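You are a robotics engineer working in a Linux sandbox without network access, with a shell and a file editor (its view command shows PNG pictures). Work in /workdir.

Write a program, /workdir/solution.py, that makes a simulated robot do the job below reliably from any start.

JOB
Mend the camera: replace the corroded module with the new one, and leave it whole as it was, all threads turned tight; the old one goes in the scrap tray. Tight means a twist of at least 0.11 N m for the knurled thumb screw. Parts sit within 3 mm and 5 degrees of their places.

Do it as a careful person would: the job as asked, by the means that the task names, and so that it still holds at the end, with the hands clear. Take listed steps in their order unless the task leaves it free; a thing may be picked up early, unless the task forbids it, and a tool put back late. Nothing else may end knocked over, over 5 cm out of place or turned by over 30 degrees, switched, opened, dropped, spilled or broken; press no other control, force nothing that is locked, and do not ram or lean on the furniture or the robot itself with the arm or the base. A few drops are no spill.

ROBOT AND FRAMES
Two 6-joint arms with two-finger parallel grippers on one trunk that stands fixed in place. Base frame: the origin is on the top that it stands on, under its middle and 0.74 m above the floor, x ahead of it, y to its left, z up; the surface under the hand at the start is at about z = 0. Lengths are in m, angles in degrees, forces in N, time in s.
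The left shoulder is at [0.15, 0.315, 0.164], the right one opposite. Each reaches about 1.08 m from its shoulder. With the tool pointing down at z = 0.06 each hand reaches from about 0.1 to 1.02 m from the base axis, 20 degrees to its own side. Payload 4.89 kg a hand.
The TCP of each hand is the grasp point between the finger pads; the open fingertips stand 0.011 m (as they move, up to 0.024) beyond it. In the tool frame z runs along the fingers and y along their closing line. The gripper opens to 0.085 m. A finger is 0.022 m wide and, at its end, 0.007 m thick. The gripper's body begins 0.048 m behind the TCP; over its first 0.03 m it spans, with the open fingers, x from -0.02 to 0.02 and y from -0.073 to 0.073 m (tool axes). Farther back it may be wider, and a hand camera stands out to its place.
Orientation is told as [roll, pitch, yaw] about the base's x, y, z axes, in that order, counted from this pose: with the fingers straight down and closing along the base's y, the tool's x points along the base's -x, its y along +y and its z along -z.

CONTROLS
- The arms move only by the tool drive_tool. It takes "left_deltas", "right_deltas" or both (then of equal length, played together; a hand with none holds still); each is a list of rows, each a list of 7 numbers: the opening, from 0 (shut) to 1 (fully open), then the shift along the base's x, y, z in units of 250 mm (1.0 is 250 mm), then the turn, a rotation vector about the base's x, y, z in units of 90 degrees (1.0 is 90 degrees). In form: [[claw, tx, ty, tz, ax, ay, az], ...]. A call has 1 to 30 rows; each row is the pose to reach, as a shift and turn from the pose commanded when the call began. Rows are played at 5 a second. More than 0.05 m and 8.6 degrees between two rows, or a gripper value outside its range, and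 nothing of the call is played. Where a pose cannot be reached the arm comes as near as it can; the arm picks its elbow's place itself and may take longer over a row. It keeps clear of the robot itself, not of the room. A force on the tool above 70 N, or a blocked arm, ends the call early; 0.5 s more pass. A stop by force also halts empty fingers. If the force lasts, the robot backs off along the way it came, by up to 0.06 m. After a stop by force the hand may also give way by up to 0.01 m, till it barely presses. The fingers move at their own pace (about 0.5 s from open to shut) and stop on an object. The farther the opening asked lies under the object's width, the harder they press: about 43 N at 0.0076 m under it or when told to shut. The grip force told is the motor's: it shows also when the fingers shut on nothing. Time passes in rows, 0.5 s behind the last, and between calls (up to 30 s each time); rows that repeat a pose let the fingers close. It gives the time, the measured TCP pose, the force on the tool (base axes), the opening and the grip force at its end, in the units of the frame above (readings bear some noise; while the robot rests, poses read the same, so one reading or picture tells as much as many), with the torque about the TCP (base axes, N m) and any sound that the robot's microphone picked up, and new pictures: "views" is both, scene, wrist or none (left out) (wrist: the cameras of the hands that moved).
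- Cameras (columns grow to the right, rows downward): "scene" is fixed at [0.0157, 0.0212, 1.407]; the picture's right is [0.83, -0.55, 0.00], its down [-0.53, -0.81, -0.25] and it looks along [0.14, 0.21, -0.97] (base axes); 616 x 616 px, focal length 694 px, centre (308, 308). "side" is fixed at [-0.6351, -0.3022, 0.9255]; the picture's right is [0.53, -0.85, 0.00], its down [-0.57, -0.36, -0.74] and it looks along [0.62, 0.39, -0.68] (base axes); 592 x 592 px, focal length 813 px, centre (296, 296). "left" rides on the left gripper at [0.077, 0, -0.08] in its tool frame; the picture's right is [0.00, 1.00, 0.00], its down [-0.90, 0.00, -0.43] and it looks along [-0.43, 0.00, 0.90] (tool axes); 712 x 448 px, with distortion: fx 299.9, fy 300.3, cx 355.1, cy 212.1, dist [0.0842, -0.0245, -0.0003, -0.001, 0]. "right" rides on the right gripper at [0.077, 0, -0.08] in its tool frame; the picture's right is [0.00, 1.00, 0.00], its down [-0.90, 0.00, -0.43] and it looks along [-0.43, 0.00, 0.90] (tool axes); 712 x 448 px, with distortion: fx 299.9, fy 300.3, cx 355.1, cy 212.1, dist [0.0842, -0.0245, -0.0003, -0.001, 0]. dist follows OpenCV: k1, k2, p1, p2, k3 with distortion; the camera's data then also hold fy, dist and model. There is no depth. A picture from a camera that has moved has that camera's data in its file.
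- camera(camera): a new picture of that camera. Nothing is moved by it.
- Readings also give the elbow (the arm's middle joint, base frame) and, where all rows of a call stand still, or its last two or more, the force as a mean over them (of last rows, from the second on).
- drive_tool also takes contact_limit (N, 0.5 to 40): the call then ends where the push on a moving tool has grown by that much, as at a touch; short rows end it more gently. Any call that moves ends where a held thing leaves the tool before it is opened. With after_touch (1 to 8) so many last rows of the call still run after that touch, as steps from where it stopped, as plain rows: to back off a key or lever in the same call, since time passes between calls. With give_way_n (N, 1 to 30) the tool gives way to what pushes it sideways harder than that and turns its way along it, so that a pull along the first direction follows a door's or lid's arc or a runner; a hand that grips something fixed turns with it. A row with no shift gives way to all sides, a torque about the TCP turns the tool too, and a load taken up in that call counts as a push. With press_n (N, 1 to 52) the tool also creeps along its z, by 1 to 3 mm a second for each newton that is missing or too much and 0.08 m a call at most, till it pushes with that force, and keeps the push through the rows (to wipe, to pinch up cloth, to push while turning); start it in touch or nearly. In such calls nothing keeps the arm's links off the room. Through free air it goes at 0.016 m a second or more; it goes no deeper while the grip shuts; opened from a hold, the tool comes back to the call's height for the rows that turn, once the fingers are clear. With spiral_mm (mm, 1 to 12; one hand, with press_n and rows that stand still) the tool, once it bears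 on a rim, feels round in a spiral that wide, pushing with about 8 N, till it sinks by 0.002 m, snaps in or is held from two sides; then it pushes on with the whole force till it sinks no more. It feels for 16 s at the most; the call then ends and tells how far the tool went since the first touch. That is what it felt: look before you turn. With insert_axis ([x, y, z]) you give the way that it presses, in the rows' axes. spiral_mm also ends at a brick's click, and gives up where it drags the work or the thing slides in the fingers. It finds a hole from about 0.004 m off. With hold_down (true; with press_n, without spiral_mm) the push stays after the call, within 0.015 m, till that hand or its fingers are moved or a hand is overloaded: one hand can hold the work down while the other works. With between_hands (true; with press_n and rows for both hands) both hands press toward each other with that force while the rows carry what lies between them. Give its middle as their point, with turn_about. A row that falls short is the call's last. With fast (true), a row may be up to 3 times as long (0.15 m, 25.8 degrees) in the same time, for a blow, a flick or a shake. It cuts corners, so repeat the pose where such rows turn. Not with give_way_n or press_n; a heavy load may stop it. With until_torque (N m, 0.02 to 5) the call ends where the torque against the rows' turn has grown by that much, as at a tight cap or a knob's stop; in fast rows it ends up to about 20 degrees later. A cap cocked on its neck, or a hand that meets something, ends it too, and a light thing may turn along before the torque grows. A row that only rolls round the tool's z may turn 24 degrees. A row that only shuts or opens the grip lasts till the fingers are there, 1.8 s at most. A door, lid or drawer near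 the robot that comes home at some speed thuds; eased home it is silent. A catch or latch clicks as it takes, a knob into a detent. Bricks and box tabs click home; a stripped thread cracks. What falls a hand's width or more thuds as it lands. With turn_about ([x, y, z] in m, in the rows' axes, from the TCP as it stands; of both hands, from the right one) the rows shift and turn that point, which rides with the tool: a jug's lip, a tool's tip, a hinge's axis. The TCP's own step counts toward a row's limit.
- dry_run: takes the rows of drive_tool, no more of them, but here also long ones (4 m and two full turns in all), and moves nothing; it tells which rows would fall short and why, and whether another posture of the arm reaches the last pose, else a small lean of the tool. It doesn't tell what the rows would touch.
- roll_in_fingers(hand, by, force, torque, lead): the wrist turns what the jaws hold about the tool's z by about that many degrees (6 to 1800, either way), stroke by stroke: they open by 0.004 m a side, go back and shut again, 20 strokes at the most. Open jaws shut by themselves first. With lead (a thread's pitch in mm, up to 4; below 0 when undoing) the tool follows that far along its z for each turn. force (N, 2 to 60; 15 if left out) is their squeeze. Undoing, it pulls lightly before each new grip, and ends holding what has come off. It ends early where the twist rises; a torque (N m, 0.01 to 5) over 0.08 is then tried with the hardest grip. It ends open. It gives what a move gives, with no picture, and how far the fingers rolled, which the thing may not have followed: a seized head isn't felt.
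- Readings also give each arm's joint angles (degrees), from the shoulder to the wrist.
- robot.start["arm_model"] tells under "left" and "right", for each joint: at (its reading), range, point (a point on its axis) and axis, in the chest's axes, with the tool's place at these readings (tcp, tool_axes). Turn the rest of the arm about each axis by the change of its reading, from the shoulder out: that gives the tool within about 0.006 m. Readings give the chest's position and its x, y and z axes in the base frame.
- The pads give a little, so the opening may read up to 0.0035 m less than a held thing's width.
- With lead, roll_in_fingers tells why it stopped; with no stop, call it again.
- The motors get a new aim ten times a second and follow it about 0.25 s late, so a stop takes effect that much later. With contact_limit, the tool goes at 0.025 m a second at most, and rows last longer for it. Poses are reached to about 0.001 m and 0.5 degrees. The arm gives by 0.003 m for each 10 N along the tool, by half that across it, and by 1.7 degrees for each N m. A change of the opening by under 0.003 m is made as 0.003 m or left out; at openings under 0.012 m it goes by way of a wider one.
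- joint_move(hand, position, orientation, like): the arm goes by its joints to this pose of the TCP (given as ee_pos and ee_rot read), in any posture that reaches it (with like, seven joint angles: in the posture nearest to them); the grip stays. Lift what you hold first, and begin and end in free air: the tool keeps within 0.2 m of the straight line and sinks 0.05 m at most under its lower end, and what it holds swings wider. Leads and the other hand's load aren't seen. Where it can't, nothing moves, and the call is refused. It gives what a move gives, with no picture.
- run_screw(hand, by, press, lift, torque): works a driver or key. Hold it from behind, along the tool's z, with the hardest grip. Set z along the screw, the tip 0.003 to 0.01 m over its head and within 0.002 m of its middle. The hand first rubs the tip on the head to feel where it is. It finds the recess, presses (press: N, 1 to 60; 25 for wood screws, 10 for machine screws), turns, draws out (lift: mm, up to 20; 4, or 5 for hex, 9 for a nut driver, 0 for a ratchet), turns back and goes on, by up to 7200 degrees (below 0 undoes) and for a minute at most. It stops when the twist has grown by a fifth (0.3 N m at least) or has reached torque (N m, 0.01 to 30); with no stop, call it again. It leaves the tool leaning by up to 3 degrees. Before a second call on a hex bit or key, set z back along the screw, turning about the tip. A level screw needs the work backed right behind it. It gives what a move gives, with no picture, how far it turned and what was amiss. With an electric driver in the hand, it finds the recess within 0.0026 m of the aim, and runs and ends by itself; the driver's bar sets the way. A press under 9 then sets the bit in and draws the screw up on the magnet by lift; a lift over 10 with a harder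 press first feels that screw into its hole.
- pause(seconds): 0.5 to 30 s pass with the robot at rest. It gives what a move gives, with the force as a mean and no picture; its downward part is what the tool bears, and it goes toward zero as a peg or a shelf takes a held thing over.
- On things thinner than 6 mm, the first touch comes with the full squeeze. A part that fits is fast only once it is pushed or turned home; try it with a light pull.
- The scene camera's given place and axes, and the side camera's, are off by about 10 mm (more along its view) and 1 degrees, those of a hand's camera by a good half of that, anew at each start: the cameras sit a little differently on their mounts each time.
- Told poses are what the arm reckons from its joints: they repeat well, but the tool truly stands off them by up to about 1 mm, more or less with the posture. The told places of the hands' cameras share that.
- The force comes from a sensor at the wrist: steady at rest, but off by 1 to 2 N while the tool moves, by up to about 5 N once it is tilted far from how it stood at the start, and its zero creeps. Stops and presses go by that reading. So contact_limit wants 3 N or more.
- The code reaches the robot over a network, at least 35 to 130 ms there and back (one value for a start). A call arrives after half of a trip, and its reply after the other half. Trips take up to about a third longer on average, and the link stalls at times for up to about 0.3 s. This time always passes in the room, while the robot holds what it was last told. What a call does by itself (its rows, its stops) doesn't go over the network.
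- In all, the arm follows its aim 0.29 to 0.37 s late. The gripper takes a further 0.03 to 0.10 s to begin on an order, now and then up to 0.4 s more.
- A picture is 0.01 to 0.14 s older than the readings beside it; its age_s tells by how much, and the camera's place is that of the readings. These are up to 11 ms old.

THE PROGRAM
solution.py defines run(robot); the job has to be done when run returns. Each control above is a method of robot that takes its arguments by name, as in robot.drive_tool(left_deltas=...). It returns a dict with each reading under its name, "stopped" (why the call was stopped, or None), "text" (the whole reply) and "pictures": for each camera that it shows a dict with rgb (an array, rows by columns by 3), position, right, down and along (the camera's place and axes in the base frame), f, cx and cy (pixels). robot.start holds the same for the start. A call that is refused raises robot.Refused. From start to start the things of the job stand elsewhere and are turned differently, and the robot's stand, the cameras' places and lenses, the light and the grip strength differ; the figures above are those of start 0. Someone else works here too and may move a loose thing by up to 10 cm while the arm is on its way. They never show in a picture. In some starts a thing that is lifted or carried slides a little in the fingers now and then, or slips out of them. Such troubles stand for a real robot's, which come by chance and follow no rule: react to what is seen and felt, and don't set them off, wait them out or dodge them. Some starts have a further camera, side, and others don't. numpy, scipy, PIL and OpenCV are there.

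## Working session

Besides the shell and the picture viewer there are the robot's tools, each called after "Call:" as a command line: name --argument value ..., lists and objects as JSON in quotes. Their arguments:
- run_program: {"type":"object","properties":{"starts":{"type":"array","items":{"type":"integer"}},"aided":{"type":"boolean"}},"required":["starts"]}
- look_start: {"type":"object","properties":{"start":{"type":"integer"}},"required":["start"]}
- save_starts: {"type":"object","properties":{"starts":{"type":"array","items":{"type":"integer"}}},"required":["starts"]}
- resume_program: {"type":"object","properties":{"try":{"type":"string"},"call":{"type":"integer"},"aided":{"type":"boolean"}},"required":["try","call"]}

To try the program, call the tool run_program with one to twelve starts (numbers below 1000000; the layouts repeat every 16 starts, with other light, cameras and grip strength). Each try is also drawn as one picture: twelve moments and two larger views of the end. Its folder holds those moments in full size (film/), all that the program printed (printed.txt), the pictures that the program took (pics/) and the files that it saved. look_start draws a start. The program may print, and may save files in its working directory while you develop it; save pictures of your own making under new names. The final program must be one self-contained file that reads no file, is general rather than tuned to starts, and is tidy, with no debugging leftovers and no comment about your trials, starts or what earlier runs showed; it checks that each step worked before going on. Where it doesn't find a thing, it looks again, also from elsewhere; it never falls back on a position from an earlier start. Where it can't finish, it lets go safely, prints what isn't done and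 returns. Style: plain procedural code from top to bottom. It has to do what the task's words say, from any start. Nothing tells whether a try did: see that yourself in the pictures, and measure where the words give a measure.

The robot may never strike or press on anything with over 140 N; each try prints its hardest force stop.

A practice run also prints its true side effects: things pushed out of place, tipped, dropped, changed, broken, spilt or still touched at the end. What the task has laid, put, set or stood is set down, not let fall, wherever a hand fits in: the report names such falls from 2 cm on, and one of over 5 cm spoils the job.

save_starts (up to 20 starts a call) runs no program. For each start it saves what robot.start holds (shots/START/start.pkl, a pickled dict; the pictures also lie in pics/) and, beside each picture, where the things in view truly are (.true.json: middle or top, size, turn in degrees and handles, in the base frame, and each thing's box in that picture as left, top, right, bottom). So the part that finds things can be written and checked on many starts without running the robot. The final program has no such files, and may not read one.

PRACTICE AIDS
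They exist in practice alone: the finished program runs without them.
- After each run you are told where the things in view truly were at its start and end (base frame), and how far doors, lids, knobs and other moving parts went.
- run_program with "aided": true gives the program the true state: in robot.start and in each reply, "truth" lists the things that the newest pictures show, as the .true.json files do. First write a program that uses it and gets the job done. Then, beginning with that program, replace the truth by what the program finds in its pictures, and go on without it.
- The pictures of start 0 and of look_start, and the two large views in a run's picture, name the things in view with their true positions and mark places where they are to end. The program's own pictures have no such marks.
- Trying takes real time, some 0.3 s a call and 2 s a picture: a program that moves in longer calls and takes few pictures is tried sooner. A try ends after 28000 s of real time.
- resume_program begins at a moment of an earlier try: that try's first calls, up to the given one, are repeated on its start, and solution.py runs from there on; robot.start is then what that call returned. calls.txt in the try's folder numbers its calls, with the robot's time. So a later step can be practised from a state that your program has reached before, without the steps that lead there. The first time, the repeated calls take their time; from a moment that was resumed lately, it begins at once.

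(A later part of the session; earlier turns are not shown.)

```bash
cd /workdir; sed -n 420,820p dev/p3.py
```

```text
            views += filter(None, [look_at(point, 0.13, unlike=views)])
        sure, T = locate(name, views, point) if len(views) > 1 else (0, None)
        if sure < SURE - 0.15 or norm((T[:3, 3] - point)[:2]) < 0.05:
            break
        point = T[:3, 3]
    if sure < SURE:
        return False
    rests, within = [levelled(name, T)], 0.004 if name in SCREWS else 0.0025
    if name in SEATS:
        turn = yaw_of(inv(seat(name)) @ T)
        rests.append(seat(name) @ pose(yaw=turn if name in ROUND else 180 * round(turn / 180)))
    note(name, next((rest for rest in rests if close(rest, T, within, 6 if name in MODULES else 2.5)), T))
    return True


def search(name):
    """Look for a lost thing: where it was last, where the scene camera suggests, then all over the table."""
    last = S.last_seen.get(name, S.things['board'])[:3, 3] * (1, 1, 0)
    if name in S.last_seen and examine(name, last):
        return
    hints = [T[:3, 3] for _, T in sightings(name, backdrop(photo('scene')), SURE)]
    grid = [apply(S.things['board'], (x, y, 0))
            for x in np.arange(-0.48, 0.5, 0.16) for y in np.arange(-0.21, 0.4, 0.16)]
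    for point in hints + sorted(grid, key=lambda point: norm(point - last)):
        view = look_at(point, 0.24)
        found = [] if view is None else sightings(name, backdrop(view), SURE - 0.2)
        like, T = max(found, key=lambda entry: entry[0], default=(0, None))
        if found and examine(name, T[:3, 3]):
            return
        if like > SURE + 0.2 and name not in SCREWS:
            return note(name, T)
    raise Trouble('the %s was not found' % name)


def unmoved(name, view, distance, angle):
    """True if this picture shows a thing about as it was noted. If not, it counts as lost near where it shows."""
    before = S.things[name]
    if not (sight(name, view) and close(before, S.things[name], distance, angle)):
        S.things[name] = nudged(before, (S.things[name] - before)[:3, 3])
        lose(name)
    return name in S.things


def look_again(name):
    """Make sure of where a thing is, by a look from nearby."""
    view = look_at(S.things[name][:3, 3], 0.17) if name in S.things else None
    if name not in S.things or (view is not None and not unmoved(name, view, 0.02, 30)):
        search(name)


# ---------------------------------------------------------------- the thumb screws

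LOOSE, FIRM = HEAD + 0.011, HEAD - 0.009
OVER_HEAD, TIGHT = 0.0275, 0.17


def swing_round(point):
    """A hand that can turn a screw at this point, and the widest run of poses for it, anticlockwise."""
    for least in (11, 5):
        for hand in S.hands:
            room, runs, before = surroundings(hand, ('cover', *SCREWS)), [[]], None
            for yaw in range(0, 720, 12):
                T = pose(point, yaw) @ FINGERS_DOWN
                if crowding(room, hand, T, LOOSE) == np.inf:
                    runs.append([])
                    continue
                wrist = inverse(hand, T)[5]
                if runs[-1] and abs(wrist - before) > 20:
                    runs.append([])
                runs[-1].append(T)
                before = wrist
            run = max(runs, key=len)
            if len(run) >= least:
                spare = max(len(run) - 25, 0)
                return hand, run[spare // 2:][:25]
    raise Trouble('a thumb screw is out of reach')


def reach_screw(name):
    """Put the open fingers round this screw's head. Gives the poses between which the hand may turn."""
    take_over(swing_round(seat(name)[:3, 3] + OVER_HEAD * UP)[0])
    hand, run = swing_round(seat(name)[:3, 3] + OVER_HEAD * UP)
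    entry = choose([(0, [(backed(T, 0.055), LOOSE, ())], k) for k, T in enumerate(run)], hands=[hand])[1]
    if entry is None or hand != S.hand:
        raise Trouble('the %s is out of reach' % name)
    go(backed(run[entry], 0.055), LOOSE)
    if not (straight(backed(run[entry], 0.025)) and straight(run[entry], 0.004, contact_limit=8)):
        raise Trouble('the fingers do not fit round the %s' % name)
    return SimpleNamespace(name=name, first=run[0], span=12 * (len(run) - 1), at=12 * entry)


def roll(screw, to, width, rise=0, **options):
    """Turn the hand about the screw to this angle within its run. True if it got there."""
    name, start, by = screw.name, S.aim[S.hand], to - screw.at
    undone = np.clip(S.undone[name] + by * (width == FIRM), 0, THREAD)
    shift = np.r_[screw.first[:2, 3], SEATS[name] + OVER_HEAD + PITCH * undone / 360 + rise] - start[:3, 3]
    count = int(abs(by) / 23.5) + 1
    steps = [(width, shift * k / count, UP * by * k / count) for k in (0, *range(count + 1))]
    whole = play(steps, **options)
    now = to if whole else screw.at + by / 2 + wrapped(yaw_of(S.aim[S.hand]) - yaw_of(start) - by / 2)
    if width == FIRM:
        if abs(opening() - HEAD) > 0.003:
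            lose(name)
            raise Trouble('the fingers missed the %s' % name)
        S.undone[name] += now - screw.at
        S.things[name] = seat(name)
    screw.at = now
    return whole


def leave_screw():
    set_fingers(LOOSE)
    shift_by(0.055 * UP)


def feel_screw(screw):
    """Pinch the head from two sides, which tells more exactly than pictures where the board is."""
    for at in (screw.at, 0 if screw.at > screw.span / 2 else screw.span):
        at = screw.at + np.clip(at - screw.at, -90, 90)
        if not (roll(screw, at, LOOSE) and roll(screw, at, FIRM)):
            raise Trouble('the hand is held up at a thumb screw')
        tool = measured(S.hand)
        screw.first = nudged(screw.first, tool[:3, 1] * (tool[:3, 1] @ (tool - screw.first)[:3, 3]) * (1, 1, 0))
    felt = S.felt[S.hand, screw.name] = screw.first[:3, 3] * (1, 1, 0)
    left, right = (S.felt.get((S.hand, name)) for name in SCREWS)
    board = S.things['board']
    if left is not None and right is not None:
        board = pose(yaw=np.degrees(np.arctan2(*(right - left)[1::-1])))
    S.boards[S.hand] = nudged(board, felt - apply(board, (SCREWS[screw.name], 0, 0)))
    move_board(S.boards[S.hand])


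def undo_screw(name):
    """Turn a thumb screw off its thread, and leave it standing in its hole."""
    screw = reach_screw(name)
    if not S.undone[name]:
        feel_screw(screw)
    for extra in range(0, 1801, 360):
        while S.undone[name] < THREAD + extra:
            if not (roll(screw, 0, LOOSE) and roll(screw, screw.span, FIRM)):
                raise Trouble('the %s does not turn' % name)
        low = S.aim[S.hand]
        free = shift_by(0.004 * UP, 0.001, contact_limit=6) and abs(opening() - HEAD) < 0.003
        straight(low)
        if free:
            S.undone[name] = THREAD
            return leave_screw()
    raise Trouble('the %s does not come off' % name)


def twist():
    return S.reply[S.hand + '_torque'][2]


def twist_home(screw):
    """Turn a screw on in small steps till it is tight. False if it turns easily."""
    roll(screw, min(screw.span, max(screw.at, 130)), LOOSE)
    idle = []
    for _ in range(3):
        set_fingers(LOOSE)
        idle.append(twist())
    readings = [0, 0]
    while screw.at > 5 and (len(readings) < 14 or np.mean(readings[-4:]) > 0.04):
        roll(screw, screw.at - (5 if readings[-1] < TIGHT - 0.04 else 2), FIRM)
        readings.append(twist() - np.mean(idle))
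        if min(readings[-2:]) >= TIGHT or np.mean(readings[-8:]) >= TIGHT - 0.035 and len(readings) > 10:
            print('The %s is tightened to %.2f N m.' % (screw.name, np.sort(readings)[-2]))
            return True
    return False


def tighten_screw(name):
    """Run a thumb screw down its thread, stroke by stroke, and twist it tight."""
    if not seated(name):
        bring(name, 'seat')
    screw = reach_screw(name)
    for _ in range(60):
        if not roll(screw, screw.span, LOOSE):
            raise Trouble('the hand is held up at the %s' % name)
        if not roll(screw, 0, FIRM, -0.0005, until_torque=0.07) and S.undone[name] < THREAD / 3 and twist_home(screw):
            S.undone[name] = 0
            return leave_screw()
        if S.undone[name] < -900:
            break
    S.undone[name] = THREAD
    S.things[name] = seat(name)
    raise Trouble('the %s does not take its thread' % name)


# ---------------------------------------------------------------- the parts

ROUND_GRIPS = {'cover': (0.058, 0.011), 'shroud': (0.050, 0.011), 'ring': (0.038, 0.002)}
CARRY, HOVER, GIVE = 0.082, 0.06, 0.0003
PECKS = np.array([apply(pose(yaw=turn), (0.0012 * k, 0, 0)) for k in (1, 2) for turn in range(0, 360, 60 // k)])


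def grips(name):
    """Ways to hold a part: its lean from the part's axis, the tool in the part's frame, the width, a cost."""
    found = []

    def add(yaw, across, along, lean, width, cost, twist=0):
        frame = pose(yaw=yaw) @ pose((across, 0, along), pitch=lean) @ pose(yaw=twist)
        for side in (0, 180):
            tool = backed(frame @ pose(yaw=side) @ FINGERS_DOWN, fingertips(width))
            found.append(SimpleNamespace(yaw=yaw, lean=lean, tool=tool, width=width, cost=cost))

    if name in SCREWS:
        for lean, across, along in ((35, 2.2, 4), (45, 1, 5.5), (55, -0.5, 6.7), (70, -3, 9), (90, -5, 9.5),
                                    (110, -3, 9), (135, 1, 12.5), (160, -2, 9.7), (180, 0, 12), (180, 4, 12)):
            for yaw in range(0, 360, 15):
                add(yaw, across / 1000, along / 1000, lean, HEAD, (lean > 55) + (across > 3) + (lean != 45) / 2)
        return found
    if name in ROUND_GRIPS:
        width, height = ROUND_GRIPS[name]
        for yaw in range(0, 360, 15):
            crosswise = 1.5 * abs(np.sin(np.radians(yaw))) * (name == 'cover')  # the camera would see little of it
            add(yaw, 0, height + 0.003 * (yaw >= 180), 0, width, 2 * (yaw >= 180) + crosswise)
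            for lean in (20,) if name == 'cover' else (20, 45, 135):
                sine = np.sin(np.radians(lean))
                along = height + 0.011 * sine if lean < 90 else {'shroud': 0.004, 'ring': 0}[name]
                add(yaw, -0.007 * sine, along, lean, width, 3)
        return found
    for yaw in range(0, 360, 90):
        for lean in (0, 7, 14, 35, 40, 45, 50, 55, 65, 75, 90, 105, 120, 135):
            across = np.interp(lean, (0, 15, 30, 45, 60, 90, 135), (0, -4, -4, -5, -7, -9, -5)) / 1000
            along = np.interp(lean, (0, 30, 45, 60, 90, 135), (-8, -4.5, -2.5, -1, -5, -6)) / 1000
            add(yaw, across, along, lean, 0.030, min(lean / 7, 1.5) if lean < 15 else 0.7 + abs(lean - 45) / 100)
        add(yaw, 0, -0.004, 0, 0.030, 3)
        add(yaw, 0, 0.0035, 0, 0.013, 5)
    for yaw in range(0, 360, 15):
        for lean in (30, 45, 60, 75, 90):
            sine = np.sin(np.radians(lean))
            add(yaw, -0.004 * sine, 0.0045 + 0.011 * sine, lean, 0.013, 1.4)
        add(yaw, -0.005, 0, 90, 0.042, 2.2, twist=90)
    return found


GRIPS = {name: grips(name) for name in SEATS}


def open_for(width):
    return width + (0.016 if width > 0.045 else 0.011)


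def raised(name, T):
    """The part at T, lifted to where it is carried."""
    return nudged(T, max(CARRY - corners_of(name, T)[:, 2].min(), 0.01) * UP)


def lift_of(name, T):
    """The shift by which a part at T is lifted. It leads away from the foot of an arm that stands close by."""
    away = min(((T[:3, 3] - base) * (1, 1, 0) for base in S.base.values()), key=norm)
    return (raised(name, T) - T)[:3, 3] + away * max(0.155 / norm(away) - 1, 0) * (T[2, 3] < 0.03)


def steady(name, T):
    """True if a part at T sits in its seat, or rests flat on the table."""
    return close(T, seat(name), 0.003, 181) and T[2, 2] > 0.999 or close(T, levelled(name, T), 0.001, 1)


def way_options(name, start, goals, to_seat):
    """Options for taking a part from start, from above, to one of the goals (cost, pose)."""
    options, lift = [], lift_of(name, start)
    goals = [(cost, goal, raised(name, goal)) for cost, goal in goals]
    for grip in GRIPS[name]:
        tool, cant = start @ grip.tool, abs((start @ grip.tool)[2, 1])
        if tool[2, 2] > -0.4 or cant > {HEAD: 0.14, 0.030: 0.6}.get(grip.width, 0.95):
            continue
        if to_seat and grip.lean > (55 if name in SCREWS else 15):
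            continue
        doubt = 3 * sum(close(tool, failed, 0.012, 20) for failed in S.bad_grips)
        doubt += 1.5 * (name in S.traced and S.traced[name].grip is not grip)  # going back alike cancels the errors
        doubt += 9 * (to_seat and S.stiff_plug and grip.width == 0.030)  # held by its lens, a module can't slide up
        wide, load = open_for(grip.width), carried(name, inv(grip.tool))
        taking = [(tool, wide, ()), (backed(tool, HOVER), wide, ()), (nudged(tool, lift), grip.width, load)]
        taking += [(nudged(tool, share * lift), grip.width, ()) for share in (0.2, 0.45) if lift[:2].any()]
        spin = pose(yaw=-grip.yaw if name in SCREWS else 0)
        for cost, goal, above in goals:
            end = goal @ spin @ grip.tool
            leaving = [(end, grip.width + 0.008, ()), (above @ spin @ grip.tool, grip.width, load),
                       (backed(end, HOVER), grip.width + 0.008, ())]
            if to_seat and name in MODULES:
                leaving.append((nudged(end, -0.016 * UP), None, ()))
            low_camera = -2 * min(tool[2, 0], end[2, 0], 0) * (name in SCREWS)
            if end[2, 2] < -0.4:
                options.append((cost + grip.cost + cant + doubt + low_camera, taking + leaving, (grip, goal @ spin)))
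    return options


def seat_goals(name):
    turns = [0] if name == 'cover' else range(0, 360, 15 if name in SCREWS else 30 if name in ROUND else 180)
    return [(1.5 * (turn > 0) * (name in ROUND_GRIPS), seat(name) @ pose(yaw=turn)) for turn in turns]


def tray_goals(start):
    """The old module set on the tray's floor the way it stands or lies now."""
    middle = S.things['tray'][:3, 3] + 0.004 * UP
    return [(0, T) for T in resting('old module', start, middle, range(0, 360, 30))]


def free_places(name, T, turns):
    """Goals (cost, pose) on bare table for a part that is now at T."""
    bare = cv2.distanceTransform((S.map > 0).reshape(MAP_SIDE, -1).astype(np.uint8), cv2.DIST_L2, 5) * MAP_CELL
    cells = np.arange(MAP_SIDE ** 2).reshape(MAP_SIDE, -1)[::4, ::4].ravel()
    points = map_points()[cells[bare.ravel()[cells] > 0.03]]
    room = surroundings(S.hand, (name, 'table', 'unseen'))
    shunned = [(apply(S.things['board'], (x, 0, 0)), 0.11) for x in (-0.12, 0.12)]
    shunned += [(S.things[key][:3, 3], reach) for key, reach in (('new module', 0.2), ('tray', 0.15))
                if key in S.things and key != name and not seated(key)]
    shunned += [(S.base[hand] * (1, 1, 0), 0.26) for hand in SIDES] + [(place, 0.1) for place in S.bad_places]
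    costs = 8 * norm(points - T[:3, 3], axis=1)
    for centre, reach in shunned:
        costs += 40 * np.maximum(reach - norm(points - centre, axis=1), 0)
    goals = []
    for shape in resting(name, T, STILL, turns):
        outline = corners_of(name, shape)[::5 if name in ROUND_GRIPS else 3] * (1, 1, 0)
        on_map = (points[:, None] + outline - S.map_centre).reshape(-1, 3) / MAP_CELL + MAP_SIDE // 2
        index = np.clip(np.round(on_map).astype(int), 0, MAP_SIDE - 1)
        spare = bare[index[:, 0], index[:, 1]].reshape(len(points), -1).min(1)
        total = costs + (60 * np.maximum(0.06 - spare, 0) if name in MODULES else 40 * np.maximum(0.03 - spare, 0))
        taken = []
        for k in np.argsort(total):
            balls = np.c_[points[k] + outline + 0.01 * UP, np.zeros(len(outline))]
            if spare[k] > 0.012 and all(norm(points[k] - place) > 0.05 for place in taken) \
                    and distances(room, np.vstack([balls, [*points[k], 0]])).min() > 0.018:
                taken.append(points[k])
                goals.append((total[k], nudged(shape, points[k])))
                if len(taken) == 6:
                    break
    return sorted(goals, key=lambda goal: goal[0])


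def stages(name, rest, goals, to_seat, hands):
    """Goals on the table, in this attitude, from which one of the hands can go on to one of these goals."""
    onward = ((cost + choose(way_options(name, stage, goals, to_seat), (name,), hands, 1)[2], stage)
              for cost, stage in free_places(name, rest, range(0, 360, 30)))
    return list(islice((stage for stage in onward if stage[0] < np.inf), 24))


def ways(name, where):
    """Ways to move a part on, the better first: the hands, their goals, and whether that is 'where' or a 'stage'.

    A part goes into its seat with the fingers pointing down, and onto the table upright. Where it can't from the
    way it lies, the goal is a stage from which it can, or failing that, one from which it can be stood up.
    A screw is held aslant, and lies on the table. One that stands on its head is set down so that it tips over.
    """
    start = S.things[name]
    upright = pose(start[:3, 3], yaw_of(start))
    lying = start if start[2, 2] > -0.7 else start @ pose(pitch=90)
    if name in SCREWS:
        upright = lying = upright @ pose(pitch=-90)
    if name in SCREWS and start[2, 2] < -0.7:
        yield S.hands, [(cost, nudged(goal @ pose(pitch=-30), 0.009 * UP))
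                        for cost, goal in free_places(name, lying, range(0, 360, 30))], 'stage'
    if where == 'seat':
        for hand in S.hands:
            if steady(name, start):
                yield [hand], seat_goals(name), where
            last_stages = stages(name, upright, seat_goals(name), True, [hand])
            yield [hand], last_stages, 'stage'
            first_stages = stages(name, lying, last_stages, False, [hand])
            yield [hand], first_stages, 'stage'
            beside_board = nudged(upright, (seat(name) - start)[:3, 3])
            yield [other(hand)], last_stages + stages(name, beside_board, seat_goals(name), True, [hand]), 'stage'
            yield [other(hand)], first_stages, 'stage'
        return
    turns = (0, 45, -45, 90, -90) if min(start[2, 2], upright[2, 2]) > 0.9 else range(0, 360, 30)
    goals = tray_goals(start) if where == 'tray' else free_places(name, upright, turns)
    yield S.hands, goals, where
    yield S.hands, stages(name, upright if where == 'tray' else lying, goals, False, S.hands), 'stage'


def plan(name, where):
    """The hand, the grip, the goal and its kind for the next move of a part, or None."""
    for hands, goals, target in ways(name, where):
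        hand, found, _ = choose(way_options(name, S.things[name], goals, target == 'seat'), (name,), hands)
        if found:
            return (hand, *found, target)
    return None


def rake_options(name):
    """Options for pinching a part anyhow, and for drawing it a little way along the table."""
    start, options = S.things[name], []
    for yaw in range(0, 360, 15):
        corners = corners_of(name, pose(yaw=-yaw) @ start)
        (x, y, z), (_, width, _) = (corners.min(0) + corners.max(0)) / 2, np.ptp(corners, axis=0)
        draw = apply(pose(yaw=yaw), (0.05, 0, 0.003))
        for lean, short, side in product((0, 25, 45, 60), (0, 0.005, 0.01), (0, 180)) if width < 0.07 else ():
            tips = (x + short - lean / 9000, y, max(corners[:, 2].min() + 0.003 + lean / 6000, z - 0.006))
            tool = backed(pose(yaw=yaw) @ pose(tips, pitch=lean) @ pose(yaw=side) @ FINGERS_DOWN, fingertips(width))
            wide, load = open_for(width), carried(name, inv(tool) @ start)
            checks = [(tool, wide, ()), (backed(tool, HOVER), wide, ()), (nudged(tool, draw), wide, load),
                      (backed(nudged(tool, draw), HOVER), wide, ())]
            if not any(close(tool, failed, 0.012, 20) for failed in S.bad_grips):
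                options.append((150 * short, checks, (tool, wide, draw)))
    return options


def rake(name):
    """Draw a part out of a corner in which no proper grip fits."""
```

```bash
cd /workdir; sed -n 820,1203p dev/p3.py
```

```text
    """Draw a part out of a corner in which no proper grip fits."""
    hand, found, _ = choose(rake_options(name), (name,))
    if found is None or seated(name) or not S.rakes_left:
        raise Trouble('there is no room to move the %s' % name)
    tool, wide, draw = found
    S.rakes_left -= 1
    S.bad_grips.append(tool)
    take_over(hand)
    go(backed(tool, HOVER), wide)
    lose(name)
    straight(tool, 0.004, contact_limit=6)
    set_fingers(0)
    shift_by(draw, 0.004, contact_limit=10)
    S.last_seen[name] = nudged(S.last_seen[name], (measured(hand) - tool)[:3, 3])
    set_fingers(wide)
    draw_back()


def pick(name, grip):
    """Take a part from the pose above it, and lift it."""
    start, from_seat = S.things[name], seated(name)
    tool, plugged = start @ grip.tool, name in MODULES and from_seat
    traced = name in ROUND_GRIPS and (from_seat or name in S.traced and S.traced[name].hand == S.hand)
    lose(name)
    S.bad_grips.append(tool)
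    straight(backed(tool, 0.022))
    if not straight(tool, 0.003, contact_limit=6) and not close(measured(S.hand), tool, 0.003, 3):
        raise Trouble('the fingers came down on something at the %s' % name)
    set_fingers(max(grip.width - 0.009, 0))
    if abs(opening() - grip.width) > 0.003:
        raise Trouble('the fingers missed the %s' % name)
    S.bad_grips.pop()
    in_tool = inv(measured(S.hand)) @ start
    in_tool[1, 3] = inv(grip.tool)[1, 3]
    if name in MODULES:
        in_tool[:3, :3] = grip.tool[:3, :3].T
    S.held = SimpleNamespace(name=name, hand=S.hand, grip=grip, width=opening(), in_tool=in_tool,
                             from_seat=from_seat, traced=traced)
    if name in SCREWS and from_seat:
        S.undone[name] = THREAD - 360  # till it has proved to be free
    lift, limit = lift_of(name, start), {} if plugged else {'contact_limit': 12}
    if not shift_by((0.026 if plugged else 0.016) * lift / lift[2], 0.002, **limit) or force()[2] < -12:
        straight(tool, 0.004)
        S.held, S.things[name] = None, start
        raise Trouble('the %s is stuck' % name)
    if name in SCREWS:
        S.undone[name] = THREAD
    if not straight(nudged(tool, lift)):
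        raise Trouble('the hand was held up while lifting the %s' % name)


def check_hold(view, finely):
    """See how the held part sits in the fingers. Go by that if it has slid, or is wanted finely and not traced.

    A part that comes from its seat is known to sit true, and so shows how far the camera errs.
    """
    held = S.held
    if held.name not in ROUND_GRIPS:
        return
    back = backdrop(view, (held.name,))
    back.known = ~back.hidden
    back.view = SimpleNamespace(**{**vars(view), 'told': inv(measured(S.hand)) @ view.told})
    free = (0, 1, 2, 4, 5) if held.name == 'cover' else (0, 1, 2, 4)
    fits = [refine([back], MODELS[held.name], held.in_tool, free)]
    for out, pitch in ((0, 0), (0, 10), (0, -10), (-0.006, 0), (0.006, 0), (0.012, 0), (0.018, 0)):
        slid = nudged(held.in_tool, (0, 0, out), (0, pitch, 0))
        fits.append(refine([back], MODELS[held.name], slid, free, reaches=(12, 6, 3, 2)))
    T, share = max(fits, key=lambda fit: fit[1] - 0.05 * (not close(fit[0], held.in_tool, 0.003, 4)))
    if share < 0.7:
        return
    if held.from_seat and close(T, held.in_tool, 0.003, 2.5):
        S.camera_errs[S.hand, held.name] = difference(T, held.in_tool)
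    T = nudged(T, *S.camera_errs.get((S.hand, held.name), (STILL, STILL)))
    T[1, 3] = held.in_tool[1, 3]
    if finely and not held.traced or not close(T, held.in_tool, 0.003, 4):
        held.in_tool, held.traced = T, False


def carry_to(goals):
    """Carry the held part to above the best of these goals (cost, pose). Gives that goal."""
    held = S.held
    grip, load = inv(held.in_tool), carried(held.name, held.in_tool)
    options = [(cost, [(nudged(goal @ grip, 0.005 * UP), held.width + 0.008, ()),
                       (raised(held.name, goal) @ grip, held.width, load)], goal) for cost, goal in goals]
    goal = choose(options, hands=[S.hand])[1]
    if goal is None:
        raise Trouble('there is no room to put down the %s as it is held' % held.name)
    go(raised(held.name, goal) @ grip)
    return goal


def height_over(goal):
    return held_pose()[2, 3] - goal[2, 3]


def let_go():
    held, S.last_seen[S.held.name] = S.held, held_pose()
    S.held = None
    set_fingers(held.width + 0.008)


def draw_back():
    straight(backed(S.aim[S.hand], HOVER))


def lower(goal, free_above):
    """Lower the held part toward the goal till it bears on something. Gives its height over the goal."""
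    if height_over(goal) < free_above or shift_by((free_above - height_over(goal)) * UP, 0.005, contact_limit=6):
        shift_by(-(height_over(goal) + 0.008) * UP, 0.002, contact_limit=4)
    return height_over(goal)


def set_down(goal):
    """Lower the held part onto the table or into the tray, and let go."""
    held, name = S.held, S.held.name
    if lower(goal, 0.018) > 0.018:
        S.bad_places.append(goal[:3, 3])
        raise Trouble('something is in the way under the %s' % name)
    let_go()
    draw_back()
    T = nudged(goal, (S.last_seen[name] - goal)[:3, 3] * (1, 1, 0))
    S.things[name] = levelled(name, T) if name in SCREWS else T
    if held.traced:
        S.traced[name] = held


def ease_in(goal, free_above, idle):
    """Lower the held part as far as it goes with a light push, giving way where it is pushed aside."""
    height = lower(goal, free_above)
    for _ in range(4):
        if height < 0.002:
            break
        aside = (force() - idle) * (1, 1, 0)
        shift_by(aside * min(GIVE, 0.001 / max(norm(aside), 0.1)) * (norm(aside) > 1.5))
        shift_by(-(height + 0.003) * UP, 0.002, contact_limit=8)
        before, height = height, height_over(goal)
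        if before - height < 0.0007:
            break
    return height


def plug_in(goal, idle):
    """Push the held module down step by step, giving way sideways, and ease off. Gives its height over the goal."""
    for _ in range(30):
        load, height = force() - idle, height_over(goal)
        if height < -0.002 or load[2] > (29 if S.snapped else 31 if height > 0.0048 else 50):
            break
        shift_by(load * (1, 1, 0) * GIVE / 3 - 0.0013 * UP)
    height = height_over(goal)
    shift_by(max((force() - idle)[2] - 4, 0) * GIVE * UP)
    return height


def is_fast(idle):
    """Try the held module with a light pull."""
    start = held_pose()
    for _ in range(8):
        pull = (idle - force())[2]
        if height_over(start) > 0.0025:
            break
        if pull > 2.5:
            return True
        shift_by((min(pull + 15, 4) - pull) * GIVE * UP)
    return False


def press_cover():
    """Press the cover home with the open fingertips, and feel that it lies flat on the base."""
    for push in (8, 16):
        shift_by(-0.014 * UP, 0.001, contact_limit=push)
        if apply(measured(S.hand), (0, 0, fingertips(opening())))[2] < SEATS['cover'] + 0.008 + 0.002:
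            return
    raise Trouble('the cover does not lie flat on the base')


def work_in(goal, idle):
    """Lower the held part into its seat, trying round about on each ledge that it catches on. True if it is down."""
    name, ledge = S.held.name, np.inf
    height = ease_in(goal, 0.022 if name in ('ring', *SCREWS) else 0.015, idle)
    while True:
        if name in MODULES and height < 0.0075:
            height = plug_in(goal, idle)
        if height < (0.007 if name in SCREWS else 0.002) or (name in MODULES and S.snapped):
            return True
        if height < ledge - 0.008:
            pecks = list(1.5 * PECKS[:6] if name in MODULES else PECKS if ledge == np.inf else PECKS[:6])
            centre, ledge = S.aim[S.hand], height
        if not pecks:
            return False
        S.rocked |= name == 'shroud' and (height > 0.01 or norm(pecks[0]) > 0.002)
        shift_by(0.003 * UP)
        straight(nudged(centre, pecks.pop(0) + (S.aim[S.hand] - centre)[2, 3] * UP))
        height = ease_in(goal, 0.1, idle)


def put_in(goal):
    """Put the held part into its seat, and let go."""
    name, idle, S.snapped = S.held.name, force(), False
    if not work_in(goal, idle):
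        if name in MODULES:  # its plug, which is hard to see, may stand crosswise
            S.held.in_tool = S.held.in_tool @ pose(yaw=90)
        raise Trouble('the %s does not go into its place' % name)
    if name in MODULES and not (S.snapped and is_fast(idle)):
        S.stiff_plug, S.held.in_tool = True, inv(measured(S.hand)) @ nudged(goal, 0.004 * UP)
        raise Trouble('the plug of the %s is not home' % name)
    if name == 'ring':  # pressing it down sets the module level on its plug
        S.rocked = not follow([nudged(S.aim[S.hand], -depth * UP) for depth in (0.002, 0.004, *[0.006] * 5, 0)])
    let_go()
    if name == 'cover':
        press_cover()
    draw_back()
    S.things[name] = goal


def in_tray():
    """True if the old module lies in the tray."""
    corners = corners_of('old module', inv(S.things['tray']) @ S.things['old module'])
    return (np.abs(corners[:, :2]) < (0.066, 0.051)).all() and corners[:, 2].min() < 0.01


def shift_part(name, grip, goal, target):
    """Take the part from the pose above it, bring it to the goal, and see that it is there."""
    pick(name, grip)
    if target == 'seat' and name == 'cover':
        check_hold(photo(), True)
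    carry_to([(0, goal)])
    view, before = photo(), held_pose()
    check_hold(view, target == 'seat' and name in ROUND)
    if target == 'tray':
        if not sight('tray', view):
            lose('tray')
            raise Trouble('the tray is not where it was')
        if norm((S.things['tray'] - goal)[:2, 3]) > 0.01:
            goal = carry_to(tray_goals(goal))
    if not close(before, held_pose(), 0.0002, 0.2):
        carry_to([(0, goal)])
    (put_in if target == 'seat' else set_down)(goal)
    back = backdrop(photo(), (name,))
    back.known = ~back.hidden
    like, T = fitted(name, back, S.things[name], 0.002)
    if like < SURE - 0.1 or not close(T, S.things[name], 0.004 if target == 'seat' else 0.01, 15):
        lose(name)
        if not examine(name, T[:3, 3]):
            S.things[name] = S.last_seen[name]


def bring(name, where):
    """Bring a part to its 'seat', into the 'tray' or onto the 'table'."""
    doubted = []
    for _ in range(8):
        if where == 'tray':
            look_again('tray')
        if not seated(name):
            look_again(name)
        if where == 'tray' and in_tray():
            return
        if where == 'seat' and name in SCREWS and seated(name):
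            return
        if name in SCREWS and seated(name) and S.undone[name] < THREAD:
            undo_screw(name)
        move = plan(name, where)
        if move is None:
            rake(name)
            continue
        hand, grip, goal, target = move
        known = hand in S.mount
        take_over(hand)
        if not known:
            continue
        start = S.things[name]
        go(backed(start @ grip.tool, HOVER), open_for(grip.width))
        seen_twice = any(close(start, T, 0.005, 181) for T in doubted)
        if steady(name, start) and not (seated(name) or seen_twice or unmoved(name, photo(), 0.008, 10)):
            doubted.append(start)
            continue
        shift_part(name, grip, goal, target)
        if target == where and (seated(name) if where == 'seat' else where == 'table' or in_tray()):
            return
    raise Trouble('the %s could not be brought to the %s' % (name, where))


def fit_shroud():
    """Fit the shroud. Where that may have rocked the module, take it off again and fit the ring anew."""
    for _ in range(3):
        if S.rocked:
            if seated('shroud'):
                bring('shroud', 'table')
            bring('ring', 'seat')
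        bring('shroud', 'seat')
        if not S.rocked:
            return


def recover():
    """After a mishap: lay down what the hand holds, and lift the hand clear."""
    S.rocked = True
    for _ in range(3):
        try:
            if S.held:
                name, T, S.held.traced = S.held.name, held_pose(), False
                shift_by((raised(name, T) - T)[2, 3] * UP)
                check_hold(photo(), False)
                rests = [T, S.last_seen[name]]
                if name in SCREWS:
                    rests = [pose(pitch=-90) @ pose(yaw=90 - np.degrees(np.arctan2(*S.held.in_tool[1, 1::-1])) + side)
                             for side in (0, 180)]
                goals = [goal for rest in rests
                         for goal in free_places(name, nudged(rest, (T - rest)[:3, 3]), range(0, 360, 30))]
                set_down(carry_to(goals))
        except Trouble as trouble:
            print('Mishap:', trouble)
    if S.held:
        name, S.last_seen[S.held.name], S.held = S.held.name, held_pose(), None
        shift_by(-(corners_of(name, S.last_seen[name])[:, 2].min() + 0.01) * UP, 0.004, contact_limit=4)
    set_fingers(min(max(opening() + 0.008, S.width[S.hand]), OPEN))
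    shift_by(max(0.15 - S.aim[S.hand][2, 3], 0) * UP)


# ---------------------------------------------------------------- the job

def begin(robot):
    S.robot, S.reply, S.random = robot, robot.start, np.random.default_rng(0)

    # The arms: where they stand, what they were last told, where they have been and where they wait.
    chest = np.array(S.reply['chest axes']).T
    S.base = {hand: S.reply['chest position'] + chest @ S.reply['arm_model'][hand]['point'][0] for hand in SIDES}
    S.aim, S.width = {hand: measured(hand) for hand in SIDES}, {hand: OPEN for hand in SIDES}
    S.trail, S.parked = {hand: [] for hand in SIDES}, {}
    S.hand, S.held = 'left', None

    # The things: where they are or were last, and by how many degrees each screw is undone.
    S.things, S.last_seen, S.undone = {'stand': np.eye(4)}, {}, {name: 0 for name in SCREWS}

    # The parts that lie just as a hand has brought them from their seats, each with how it was held.
    S.traced = {}

    # What each hand has found out about its camera, and where it saw and felt the board.
    S.mount, S.camera_errs, S.boards, S.felt = {}, {}, {}, {}

    # Where setting down and gripping have gone wrong.
    S.bad_places, S.bad_grips = [], []

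    # Whether the plug has been heard to snap in, whether it has proved stiff, and whether the module may be off level.
    S.snapped, S.stiff_plug, S.rocked = False, False, False
    S.first_views = [view_of(picture, camera) for camera, picture in S.reply['pictures'].items()]


def attempt(action, *arguments):
    """Do a step, with a few more tries after a mishap."""
    S.caution, S.rakes_left, S.dead_ends = 0, 4, {hand: [] for hand in SIDES}
    for _ in range(8):
        try:
            return action(*arguments)
        except (Trouble, ValueError, cv2.error) as trouble:
            print('Mishap:', trouble)
            recover()
    raise Trouble('a step keeps failing')


def job():
    """The steps, each as its name, a function and that function's arguments."""
    steps = [('find the camera', find_bench)]
    steps += [('find the %s' % name, look_again, name) for name in ('new module', 'tray')]
    steps += [('take off the %s' % name, bring, name, 'table') for name in (*SCREWS, 'cover', 'shroud', 'ring')]
    steps += [('scrap the old module', bring, 'old module', 'tray')]
    steps += [('fit the %s' % name, bring, name, 'seat') for name in ('new module', 'ring')]
    steps += [('fit the shroud', fit_shroud)]
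    steps += [('fit the %s' % name, bring, name, 'seat') for name in ('cover', *SCREWS)]
    steps += [('tighten the %s' % name, tighten_screw, name) for name in reversed(SCREWS)]
    steps += [('see that the old module is still in the tray', bring, 'old module', 'tray')]
    return steps


def run(robot):
    begin(robot)
    steps = job()
    while steps:
        try:
            attempt(*steps[0][1:])
        except Trouble as trouble:
            print('Stopped: %s. Not done: %s.' % (trouble, '; '.join(step[0] for step in steps)))
            return
        print('Done:', steps.pop(0)[0])
    print('The camera is mended.')
```

```bash
cd /workdir; for i in 1 2 3; do cp dev/p$i.py bak/p${i}_055.py; done; cat dev/mk.sh; dev/mk.sh harness.py; wc -l solution.py
```

```text
#!/bin/bash
cd /workdir/dev; cat p1.py p2.py p3.py "$@" > ../solution.py; python3 -m py_compile ../solution.py && wc -l ../solution.py
2040 ../solution.py
2040 solution.py
```

Call:
run_program --starts '[191,184,185,186,187,192,193,194,195,196,197,198]' --aided true

```text
start 191: the program ran to its end; ended at 1070 s after 478 calls; force stops 0; side effects: none; picture: runs/055_start191/film.png
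truly, at the start (base frame, m): infrared lamp ring middle [0.032, -0.15, 0.053], turned 90.0 degrees; lens shroud middle [0.032, -0.15, 0.046], turned 90.0 degrees; dome cover middle [0.032, -0.15, 0.062], turned 90.0 degrees; new module middle [-0.063, 0.101, 0.015], turned 125.0 degrees; knurled thumb screw middle [0.032, -0.212, 0.043], turned 90.0 degrees; knurled thumb screw middle [0.032, -0.088, 0.043], turned 90.0 degrees; corroded module middle [0.032, -0.15, 0.045], turned 90.0 degrees; scrap top [0.206, -0.02, 0.004], turned 63.0 degrees; scrap tray middle [0.206, -0.02, 0.013], turned 63.0 degrees
truly, at the end (base frame, m): infrared lamp ring middle [0.032, -0.149, 0.053], turned 90.0 degrees; lens shroud middle [0.032, -0.15, 0.046], turned 90.0 degrees; dome cover middle [0.032, -0.15, 0.062], turned 90.0 degrees; new module middle [0.032, -0.15, 0.045], turned -90.0 degrees; knurled thumb screw middle [0.032, -0.212, 0.043], turned -168.0 degrees; knurled thumb screw middle [0.032, -0.088, 0.043], turned -70.0 degrees; corroded module middle [0.205, -0.02, 0.025], turned 60.0 degrees; scrap top [0.206, -0.02, 0.004], turned 63.0 degrees; scrap tray middle [0.206, -0.02, 0.013], turned 63.0 degrees
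Looking again: there is no clear way for the right arm
The right thumb screw is tightened to 0.18 N m.
The left thumb screw is tightened to 0.17 N m.
The camera is mended.

start 184: the program ran to its end; ended at 923 s after 423 calls; force stops 0; side effects: none; picture: runs/055_start184/film.png
truly, at the start (base frame, m): infrared lamp ring middle [0.19, -0.235, 0.053], turned -45.0 degrees; lens shroud middle [0.19, -0.235, 0.046], turned -45.0 degrees; dome cover middle [0.19, -0.235, 0.062], turned -45.0 degrees; new module middle [0.162, -0.467, 0.015], turned 56.0 degrees; knurled thumb screw middle [0.146, -0.191, 0.043], turned -45.0 degrees; knurled thumb screw middle [0.233, -0.279, 0.043], turned -45.0 degrees; corroded module middle [0.19, -0.235, 0.045], turned -45.0 degrees; scrap top [0.464, -0.325, 0.004], turned -44.0 degrees; leaflet middle [0.448, 0.015, 0.133], turned -61.0 degrees; scrap tray middle [0.464, -0.325, 0.013], turned -44.0 degrees
truly, at the end (base frame, m): infrared lamp ring middle [0.19, -0.235, 0.053], turned -45.0 degrees; lens shroud middle [0.19, -0.235, 0.046], turned -44.0 degrees; dome cover middle [0.19, -0.235, 0.062], turned -45.0 degrees; new module middle [0.19, -0.235, 0.045], turned 135.0 degrees; knurled thumb screw middle [0.146, -0.191, 0.043], turned 88.0 degrees; knurled thumb screw middle [0.233, -0.279, 0.043], turned 77.0 degrees; corroded module middle [0.462, -0.324, 0.025], turned -75.0 degrees; scrap top [0.464, -0.325, 0.004], turned -44.0 degrees; scrap tray middle [0.464, -0.325, 0.013], turned -44.0 degrees; leaflet middle [0.448, 0.015, 0.133], turned -61.0 degrees
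The right thumb screw is tightened to 0.18 N m.
The left thumb screw is tightened to 0.17 N m.
The camera is mended.

start 185: the program ran to its end; ended at 935 s after 413 calls; force stops 0; side effects: none; picture: runs/055_start185/film.png
truly, at the start (base frame, m): infrared lamp ring middle [0.225, -0.27, 0.053], turned -45.0 degrees; lens shroud middle [0.225, -0.27, 0.046], turned -45.0 degrees; dome cover middle [0.225, -0.27, 0.062], turned -45.0 degrees; new module middle [0.331, -0.218, 0.015], turned -75.0 degrees; knurled thumb screw middle [0.181, -0.226, 0.043], turned -45.0 degrees; knurled thumb screw middle [0.269, -0.314, 0.043], turned -45.0 degrees; corroded module middle [0.225, -0.27, 0.045], turned -45.0 degrees; scrap top [0.462, -0.384, 0.004], turned 38.0 degrees; leaflet middle [0.398, -0.024, 0.133], turned -49.0 degrees; scrap tray middle [0.462, -0.384, 0.013], turned 38.0 degrees
truly, at the end (base frame, m): infrared lamp ring middle [0.225, -0.27, 0.053], turned -36.0 degrees; lens shroud middle [0.225, -0.27, 0.046], turned -45.0 degrees; dome cover middle [0.225, -0.27, 0.062], turned -45.0 degrees; new module middle [0.225, -0.27, 0.045], turned 135.0 degrees; knurled thumb screw middle [0.181, -0.226, 0.043], turned 53.0 degrees; knurled thumb screw middle [0.269, -0.314, 0.043], turned 96.0 degrees; corroded module middle [0.462, -0.385, 0.025], turned -45.0 degrees; scrap top [0.462, -0.384, 0.004], turned 38.0 degrees; scrap tray middle [0.462, -0.384, 0.013], turned 38.0 degrees; leaflet middle [0.398, -0.024, 0.133], turned -49.0 degrees
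The right thumb screw is tightened to 0.17 N m.
The left thumb screw is tightened to 0.17 N m.
The camera is mended.

start 186: the program ran to its end; ended at 1000 s after 457 calls; force stops 0; side effects: none; picture: runs/055_start186/film.png
truly, at the start (base frame, m): infrared lamp ring middle [0.225, -0.27, 0.053], turned -45.0 degrees; lens shroud middle [0.225, -0.27, 0.046], turned -45.0 degrees; dome cover middle [0.225, -0.27, 0.062], turned -45.0 degrees; new module middle [0.233, -0.421, 0.015], turned 122.0 degrees; knurled thumb screw middle [0.181, -0.226, 0.043], turned -45.0 degrees; knurled thumb screw middle [0.269, -0.314, 0.043], turned -45.0 degrees; corroded module middle [0.225, -0.27, 0.045], turned -45.0 degrees; scrap top [0.445, -0.367, 0.004], turned -24.0 degrees; leaflet middle [0.315, 0.007, 0.133], turned -54.0 degrees
truly, at the end (base frame, m): infrared lamp ring middle [0.225, -0.271, 0.053], turned -45.0 degrees; lens shroud middle [0.225, -0.27, 0.046], turned -44.0 degrees; dome cover middle [0.225, -0.27, 0.062], turned -45.0 degrees; new module middle [0.225, -0.27, 0.045], turned -45.0 degrees; knurled thumb screw middle [0.181, -0.226, 0.043], turned 100.0 degrees; knurled thumb screw middle [0.269, -0.314, 0.043], turned 92.0 degrees; corroded module middle [0.446, -0.366, 0.025], turned -105.0 degrees; scrap top [0.445, -0.367, 0.004], turned -24.0 degrees; scrap tray middle [0.445, -0.367, 0.013], turned -24.0 degrees; leaflet middle [0.315, 0.007, 0.133], turned -54.0 degrees
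The right thumb screw is tightened to 0.19 N m.
The left thumb screw is tightened to 0.17 N m.
The camera is mended.

start 187: the program ran to its end; ended at 991 s after 431 calls; force stops 0; side effects: none; picture: runs/055_start187/film.png
truly, at the start (base frame, m): infrared lamp ring middle [0.225, 0.27, 0.053], turned -135.0 degrees; lens shroud middle [0.225, 0.27, 0.046], turned -135.0 degrees; dome cover middle [0.225, 0.27, 0.062], turned -135.0 degrees; new module middle [0.102, 0.094, 0.015], turned 134.0 degrees; knurled thumb screw middle [0.269, 0.314, 0.043], turned -135.0 degrees; knurled thumb screw middle [0.181, 0.226, 0.043], turned -135.0 degrees; corroded module middle [0.225, 0.27, 0.045], turned -135.0 degrees; scrap top [0.182, -0.032, 0.004], turned -156.0 degrees; leaflet middle [0.524, 0.203, 0.133], turned -118.0 degrees; scrap tray middle [0.182, -0.032, 0.013], turned -156.0 degrees
truly, at the end (base frame, m): infrared lamp ring middle [0.225, 0.27, 0.053], turned -135.0 degrees; lens shroud middle [0.225, 0.27, 0.046], turned -135.0 degrees; dome cover middle [0.225, 0.27, 0.062], turned -135.0 degrees; new module middle [0.225, 0.27, 0.045], turned -135.0 degrees; knurled thumb screw middle [0.269, 0.314, 0.043], turned -6.0 degrees; knurled thumb screw middle [0.181, 0.226, 0.043], turned 46.0 degrees; corroded module middle [0.181, -0.03, 0.025], turned -165.0 degrees; scrap top [0.182, -0.032, 0.004], turned -156.0 degrees; scrap tray middle [0.182, -0.032, 0.013], turned -156.0 degrees; leaflet middle [0.524, 0.203, 0.133], turned -118.0 degrees
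The right thumb screw is tightened to 0.21 N m.
The left thumb screw is tightened to 0.18 N m.
The camera is mended.

start 192: the program ran to its end; ended at 971 s after 449 calls; force stops 0; side effects: none; picture: runs/055_start192/film.png
truly, at the start (base frame, m): infrared lamp ring middle [0.154, 0.199, 0.053], turned -135.0 degrees; lens shroud middle [0.154, 0.199, 0.046], turned -135.0 degrees; dome cover middle [0.154, 0.199, 0.062], turned -135.0 degrees; new module middle [0.107, 0.282, 0.015], turned -72.0 degrees; knurled thumb screw middle [0.198, 0.243, 0.043], turned -135.0 degrees; knurled thumb screw middle [0.11, 0.156, 0.043], turned -135.0 degrees; corroded module middle [0.154, 0.199, 0.045], turned -135.0 degrees; scrap top [0.06, -0.107, 0.004], turned -136.0 degrees; leaflet middle [0.41, -0.006, 0.133], turned -128.0 degrees
truly, at the end (base frame, m): infrared lamp ring middle [0.154, 0.199, 0.053], turned -135.0 degrees; lens shroud middle [0.154, 0.199, 0.046], turned -135.0 degrees; dome cover middle [0.154, 0.199, 0.062], turned -135.0 degrees; new module middle [0.154, 0.199, 0.045], turned -135.0 degrees; knurled thumb screw middle [0.198, 0.243, 0.043], turned 53.0 degrees; knurled thumb screw middle [0.11, 0.156, 0.043], turned 72.0 degrees; corroded module middle [0.061, -0.106, 0.025], turned -75.0 degrees; scrap top [0.06, -0.107, 0.004], turned -136.0 degrees; scrap tray middle [0.06, -0.107, 0.013], turned -136.0 degrees; leaflet middle [0.41, -0.006, 0.133], turned -128.0 degrees
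The right thumb screw is tightened to 0.19 N m.
The left thumb screw is tightened to 0.18 N m.
The camera is mended.

start 193: the program ran to its end; ended at 923 s after 417 calls; force stops 0; side effects: none; picture: runs/055_start193/film.png
truly, at the start (base frame, m): infrared lamp ring middle [0.225, -0.27, 0.053], turned -45.0 degrees; lens shroud middle [0.225, -0.27, 0.046], turned -45.0 degrees; dome cover middle [0.225, -0.27, 0.062], turned -45.0 degrees; new module middle [0.35, -0.369, 0.015], turned 146.0 degrees; knurled thumb screw middle [0.181, -0.226, 0.043], turned -45.0 degrees; knurled thumb screw middle [0.269, -0.314, 0.043], turned -45.0 degrees; corroded module middle [0.225, -0.27, 0.045], turned -45.0 degrees; scrap top [0.53, -0.409, 0.004], turned -83.0 degrees; leaflet middle [0.457, -0.058, 0.133], turned -44.0 degrees; scrap tray middle [0.53, -0.409, 0.013], turned -83.0 degrees
truly, at the end (base frame, m): infrared lamp ring middle [0.225, -0.27, 0.053], turned -45.0 degrees; lens shroud middle [0.224, -0.27, 0.046], turned -45.0 degrees; dome cover middle [0.225, -0.27, 0.062], turned -45.0 degrees; new module middle [0.225, -0.27, 0.045], turned 135.0 degrees; knurled thumb screw middle [0.181, -0.226, 0.043], turned 69.0 degrees; knurled thumb screw middle [0.269, -0.314, 0.043], turned 95.0 degrees; corroded module middle [0.531, -0.41, 0.025], turned -15.0 degrees; scrap top [0.53, -0.409, 0.004], turned -83.0 degrees; scrap tray middle [0.53, -0.409, 0.013], turned -83.0 degrees; leaflet middle [0.457, -0.058, 0.133], turned -44.0 degrees
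The right thumb screw is tightened to 0.17 N m.
The left thumb screw is tightened to 0.18 N m.
The camera is mended.

start 194: the simulator could not run this start; take another

start 195: the program ran to its end; ended at 997 s after 437 calls; force stops 0; side effects: none; picture: runs/055_start195/film.png
truly, at the start (base frame, m): infrared lamp ring middle [0.225, -0.27, 0.053], turned -45.0 degrees; lens shroud middle [0.225, -0.27, 0.046], turned -45.0 degrees; dome cover middle [0.225, -0.27, 0.062], turned -45.0 degrees; new module middle [0.185, -0.408, 0.015], turned -97.0 degrees; knurled thumb screw middle [0.181, -0.226, 0.043], turned -45.0 degrees; knurled thumb screw middle [0.269, -0.314, 0.043], turned -45.0 degrees; corroded module middle [0.225, -0.27, 0.045], turned -45.0 degrees; scrap top [0.518, -0.373, 0.004], turned -78.0 degrees; leaflet middle [0.327, -0.007, 0.133], turned -49.0 degrees; scrap tray middle [0.518, -0.373, 0.013], turned -78.0 degrees
truly, at the end (base frame, m): infrared lamp ring middle [0.225, -0.27, 0.053], turned -45.0 degrees; lens shroud middle [0.225, -0.27, 0.046], turned -45.0 degrees; dome cover middle [0.225, -0.27, 0.062], turned -45.0 degrees; new module middle [0.225, -0.27, 0.045], turned 135.0 degrees; knurled thumb screw middle [0.181, -0.226, 0.043], turned 103.0 degrees; knurled thumb screw middle [0.269, -0.314, 0.043], turned 93.0 degrees; corroded module middle [0.518, -0.373, 0.025], turned -15.0 degrees; scrap top [0.518, -0.373, 0.004], turned -78.0 degrees; scrap tray middle [0.518, -0.373, 0.013], turned -78.0 degrees; leaflet middle [0.327, -0.007, 0.133], turned -49.0 degrees
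The right thumb screw is tightened to 0.19 N m.
The left thumb screw is tightened to 0.20 N m.
The camera is mended.

start 196: the program ran to its end; ended at 891 s after 401 calls; force stops 0; side effects: none; picture: runs/055_start196/film.png
truly, at the start (base frame, m): infrared lamp ring middle [0.225, -0.27, 0.053], turned -45.0 degrees; lens shroud middle [0.225, -0.27, 0.046], turned -45.0 degrees; dome cover middle [0.225, -0.27, 0.062], turned -45.0 degrees; new module middle [0.356, -0.221, 0.015], turned 115.0 degrees; knurled thumb screw middle [0.181, -0.226, 0.043], turned -45.0 degrees; knurled thumb screw middle [0.269, -0.314, 0.043], turned -45.0 degrees; corroded module middle [0.225, -0.27, 0.045], turned -45.0 degrees; scrap top [0.463, -0.394, 0.004], turned -26.0 degrees; leaflet middle [0.469, -0.037, 0.133], turned -50.0 degrees; scrap tray middle [0.463, -0.394, 0.013], turned -26.0 degrees
truly, at the end (base frame, m): infrared lamp ring middle [0.225, -0.27, 0.053], turned -39.0 degrees; lens shroud middle [0.225, -0.27, 0.046], turned -45.0 degrees; dome cover middle [0.225, -0.27, 0.062], turned -45.0 degrees; new module middle [0.225, -0.27, 0.045], turned -45.0 degrees; knurled thumb screw middle [0.181, -0.226, 0.043], turned 114.0 degrees; knurled thumb screw middle [0.269, -0.314, 0.043], turned 98.0 degrees; corroded module middle [0.462, -0.394, 0.025], turned -45.0 degrees; scrap top [0.463, -0.394, 0.004], turned -26.0 degrees; scrap tray middle [0.463, -0.394, 0.013], turned -26.0 degrees; leaflet middle [0.469, -0.037, 0.133], turned -50.0 degrees
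The right thumb screw is tightened to 0.17 N m.
The left thumb screw is tightened to 0.18 N m.
The camera is mended.

start 197: the program ran to its end; ended at 890 s after 405 calls; force stops 0; side effects: none; picture: runs/055_start197/film.png
truly, at the start (base frame, m): infrared lamp ring middle [0.26, -0.306, 0.053], turned -45.0 degrees; lens shroud middle [0.26, -0.306, 0.046], turned -45.0 degrees; dome cover middle [0.26, -0.306, 0.062], turned -45.0 degrees; new module middle [0.151, -0.5, 0.015], turned -62.0 degrees; knurled thumb screw middle [0.216, -0.262, 0.043], turned -45.0 degrees; knurled thumb screw middle [0.304, -0.349, 0.043], turned -45.0 degrees; corroded module middle [0.26, -0.306, 0.045], turned -45.0 degrees; scrap top [0.506, -0.405, 0.004], turned -111.0 degrees; leaflet middle [0.468, -0.042, 0.133], turned -44.0 degrees
truly, at the end (base frame, m): infrared lamp ring middle [0.26, -0.305, 0.053], turned -45.0 degrees; lens shroud middle [0.26, -0.306, 0.046], turned -45.0 degrees; dome cover middle [0.26, -0.306, 0.062], turned -45.0 degrees; new module middle [0.26, -0.306, 0.045], turned 135.0 degrees; knurled thumb screw middle [0.216, -0.262, 0.043], turned 55.0 degrees; knurled thumb screw middle [0.304, -0.349, 0.043], turned 85.0 degrees; corroded module middle [0.508, -0.404, 0.025], turned -15.0 degrees; scrap top [0.506, -0.405, 0.004], turned -111.0 degrees; scrap tray middle [0.506, -0.405, 0.013], turned -111.0 degrees; leaflet middle [0.468, -0.042, 0.133], turned -44.0 degrees
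The right thumb screw is tightened to 0.22 N m.
The left thumb screw is tightened to 0.17 N m.
The camera is mended.

start 198: the program ran to its end; ended at 1081 s after 492 calls; force stops 0; side effects: none; picture: runs/055_start198/film.png
truly, at the start (base frame, m): infrared lamp ring middle [0.26, -0.306, 0.053], turned -45.0 degrees; lens shroud middle [0.26, -0.306, 0.046], turned -45.0 degrees; dome cover middle [0.26, -0.306, 0.062], turned -45.0 degrees; new module middle [0.248, -0.494, 0.015], turned -58.0 degrees; knurled thumb screw middle [0.216, -0.262, 0.043], turned -45.0 degrees; knurled thumb screw middle [0.304, -0.349, 0.043], turned -45.0 degrees; corroded module middle [0.26, -0.306, 0.045], turned -45.0 degrees; scrap top [0.571, -0.441, 0.004], turned -77.0 degrees; leaflet middle [0.35, 0.017, 0.133], turned -45.0 degrees; scrap tray middle [0.571, -0.441, 0.013], turned -77.0 degrees
truly, at the end (base frame, m): infrared lamp ring middle [0.261, -0.305, 0.053], turned -45.0 degrees; lens shroud middle [0.26, -0.305, 0.046], turned -45.0 degrees; dome cover middle [0.26, -0.306, 0.062], turned -45.0 degrees; new module middle [0.26, -0.306, 0.045], turned 135.0 degrees; knurled thumb screw middle [0.216, -0.262, 0.043], turned 143.0 degrees; knurled thumb screw middle [0.304, -0.349, 0.043], turned -115.0 degrees; corroded module middle [0.57, -0.44, 0.025], turned -75.0 degrees; scrap top [0.571, -0.441, 0.004], turned -77.0 degrees; scrap tray middle [0.571, -0.441, 0.013], turned -77.0 degrees; leaflet middle [0.35, 0.017, 0.133], turned -45.0 degrees
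Mishap: the right thumb screw slipped out of the fingers
Mishap: the right thumb screw slipped out of the fingers
The right thumb screw is tightened to 0.19 N m.
The left thumb screw is tightened to 0.17 N m.
The camera is mended.
```

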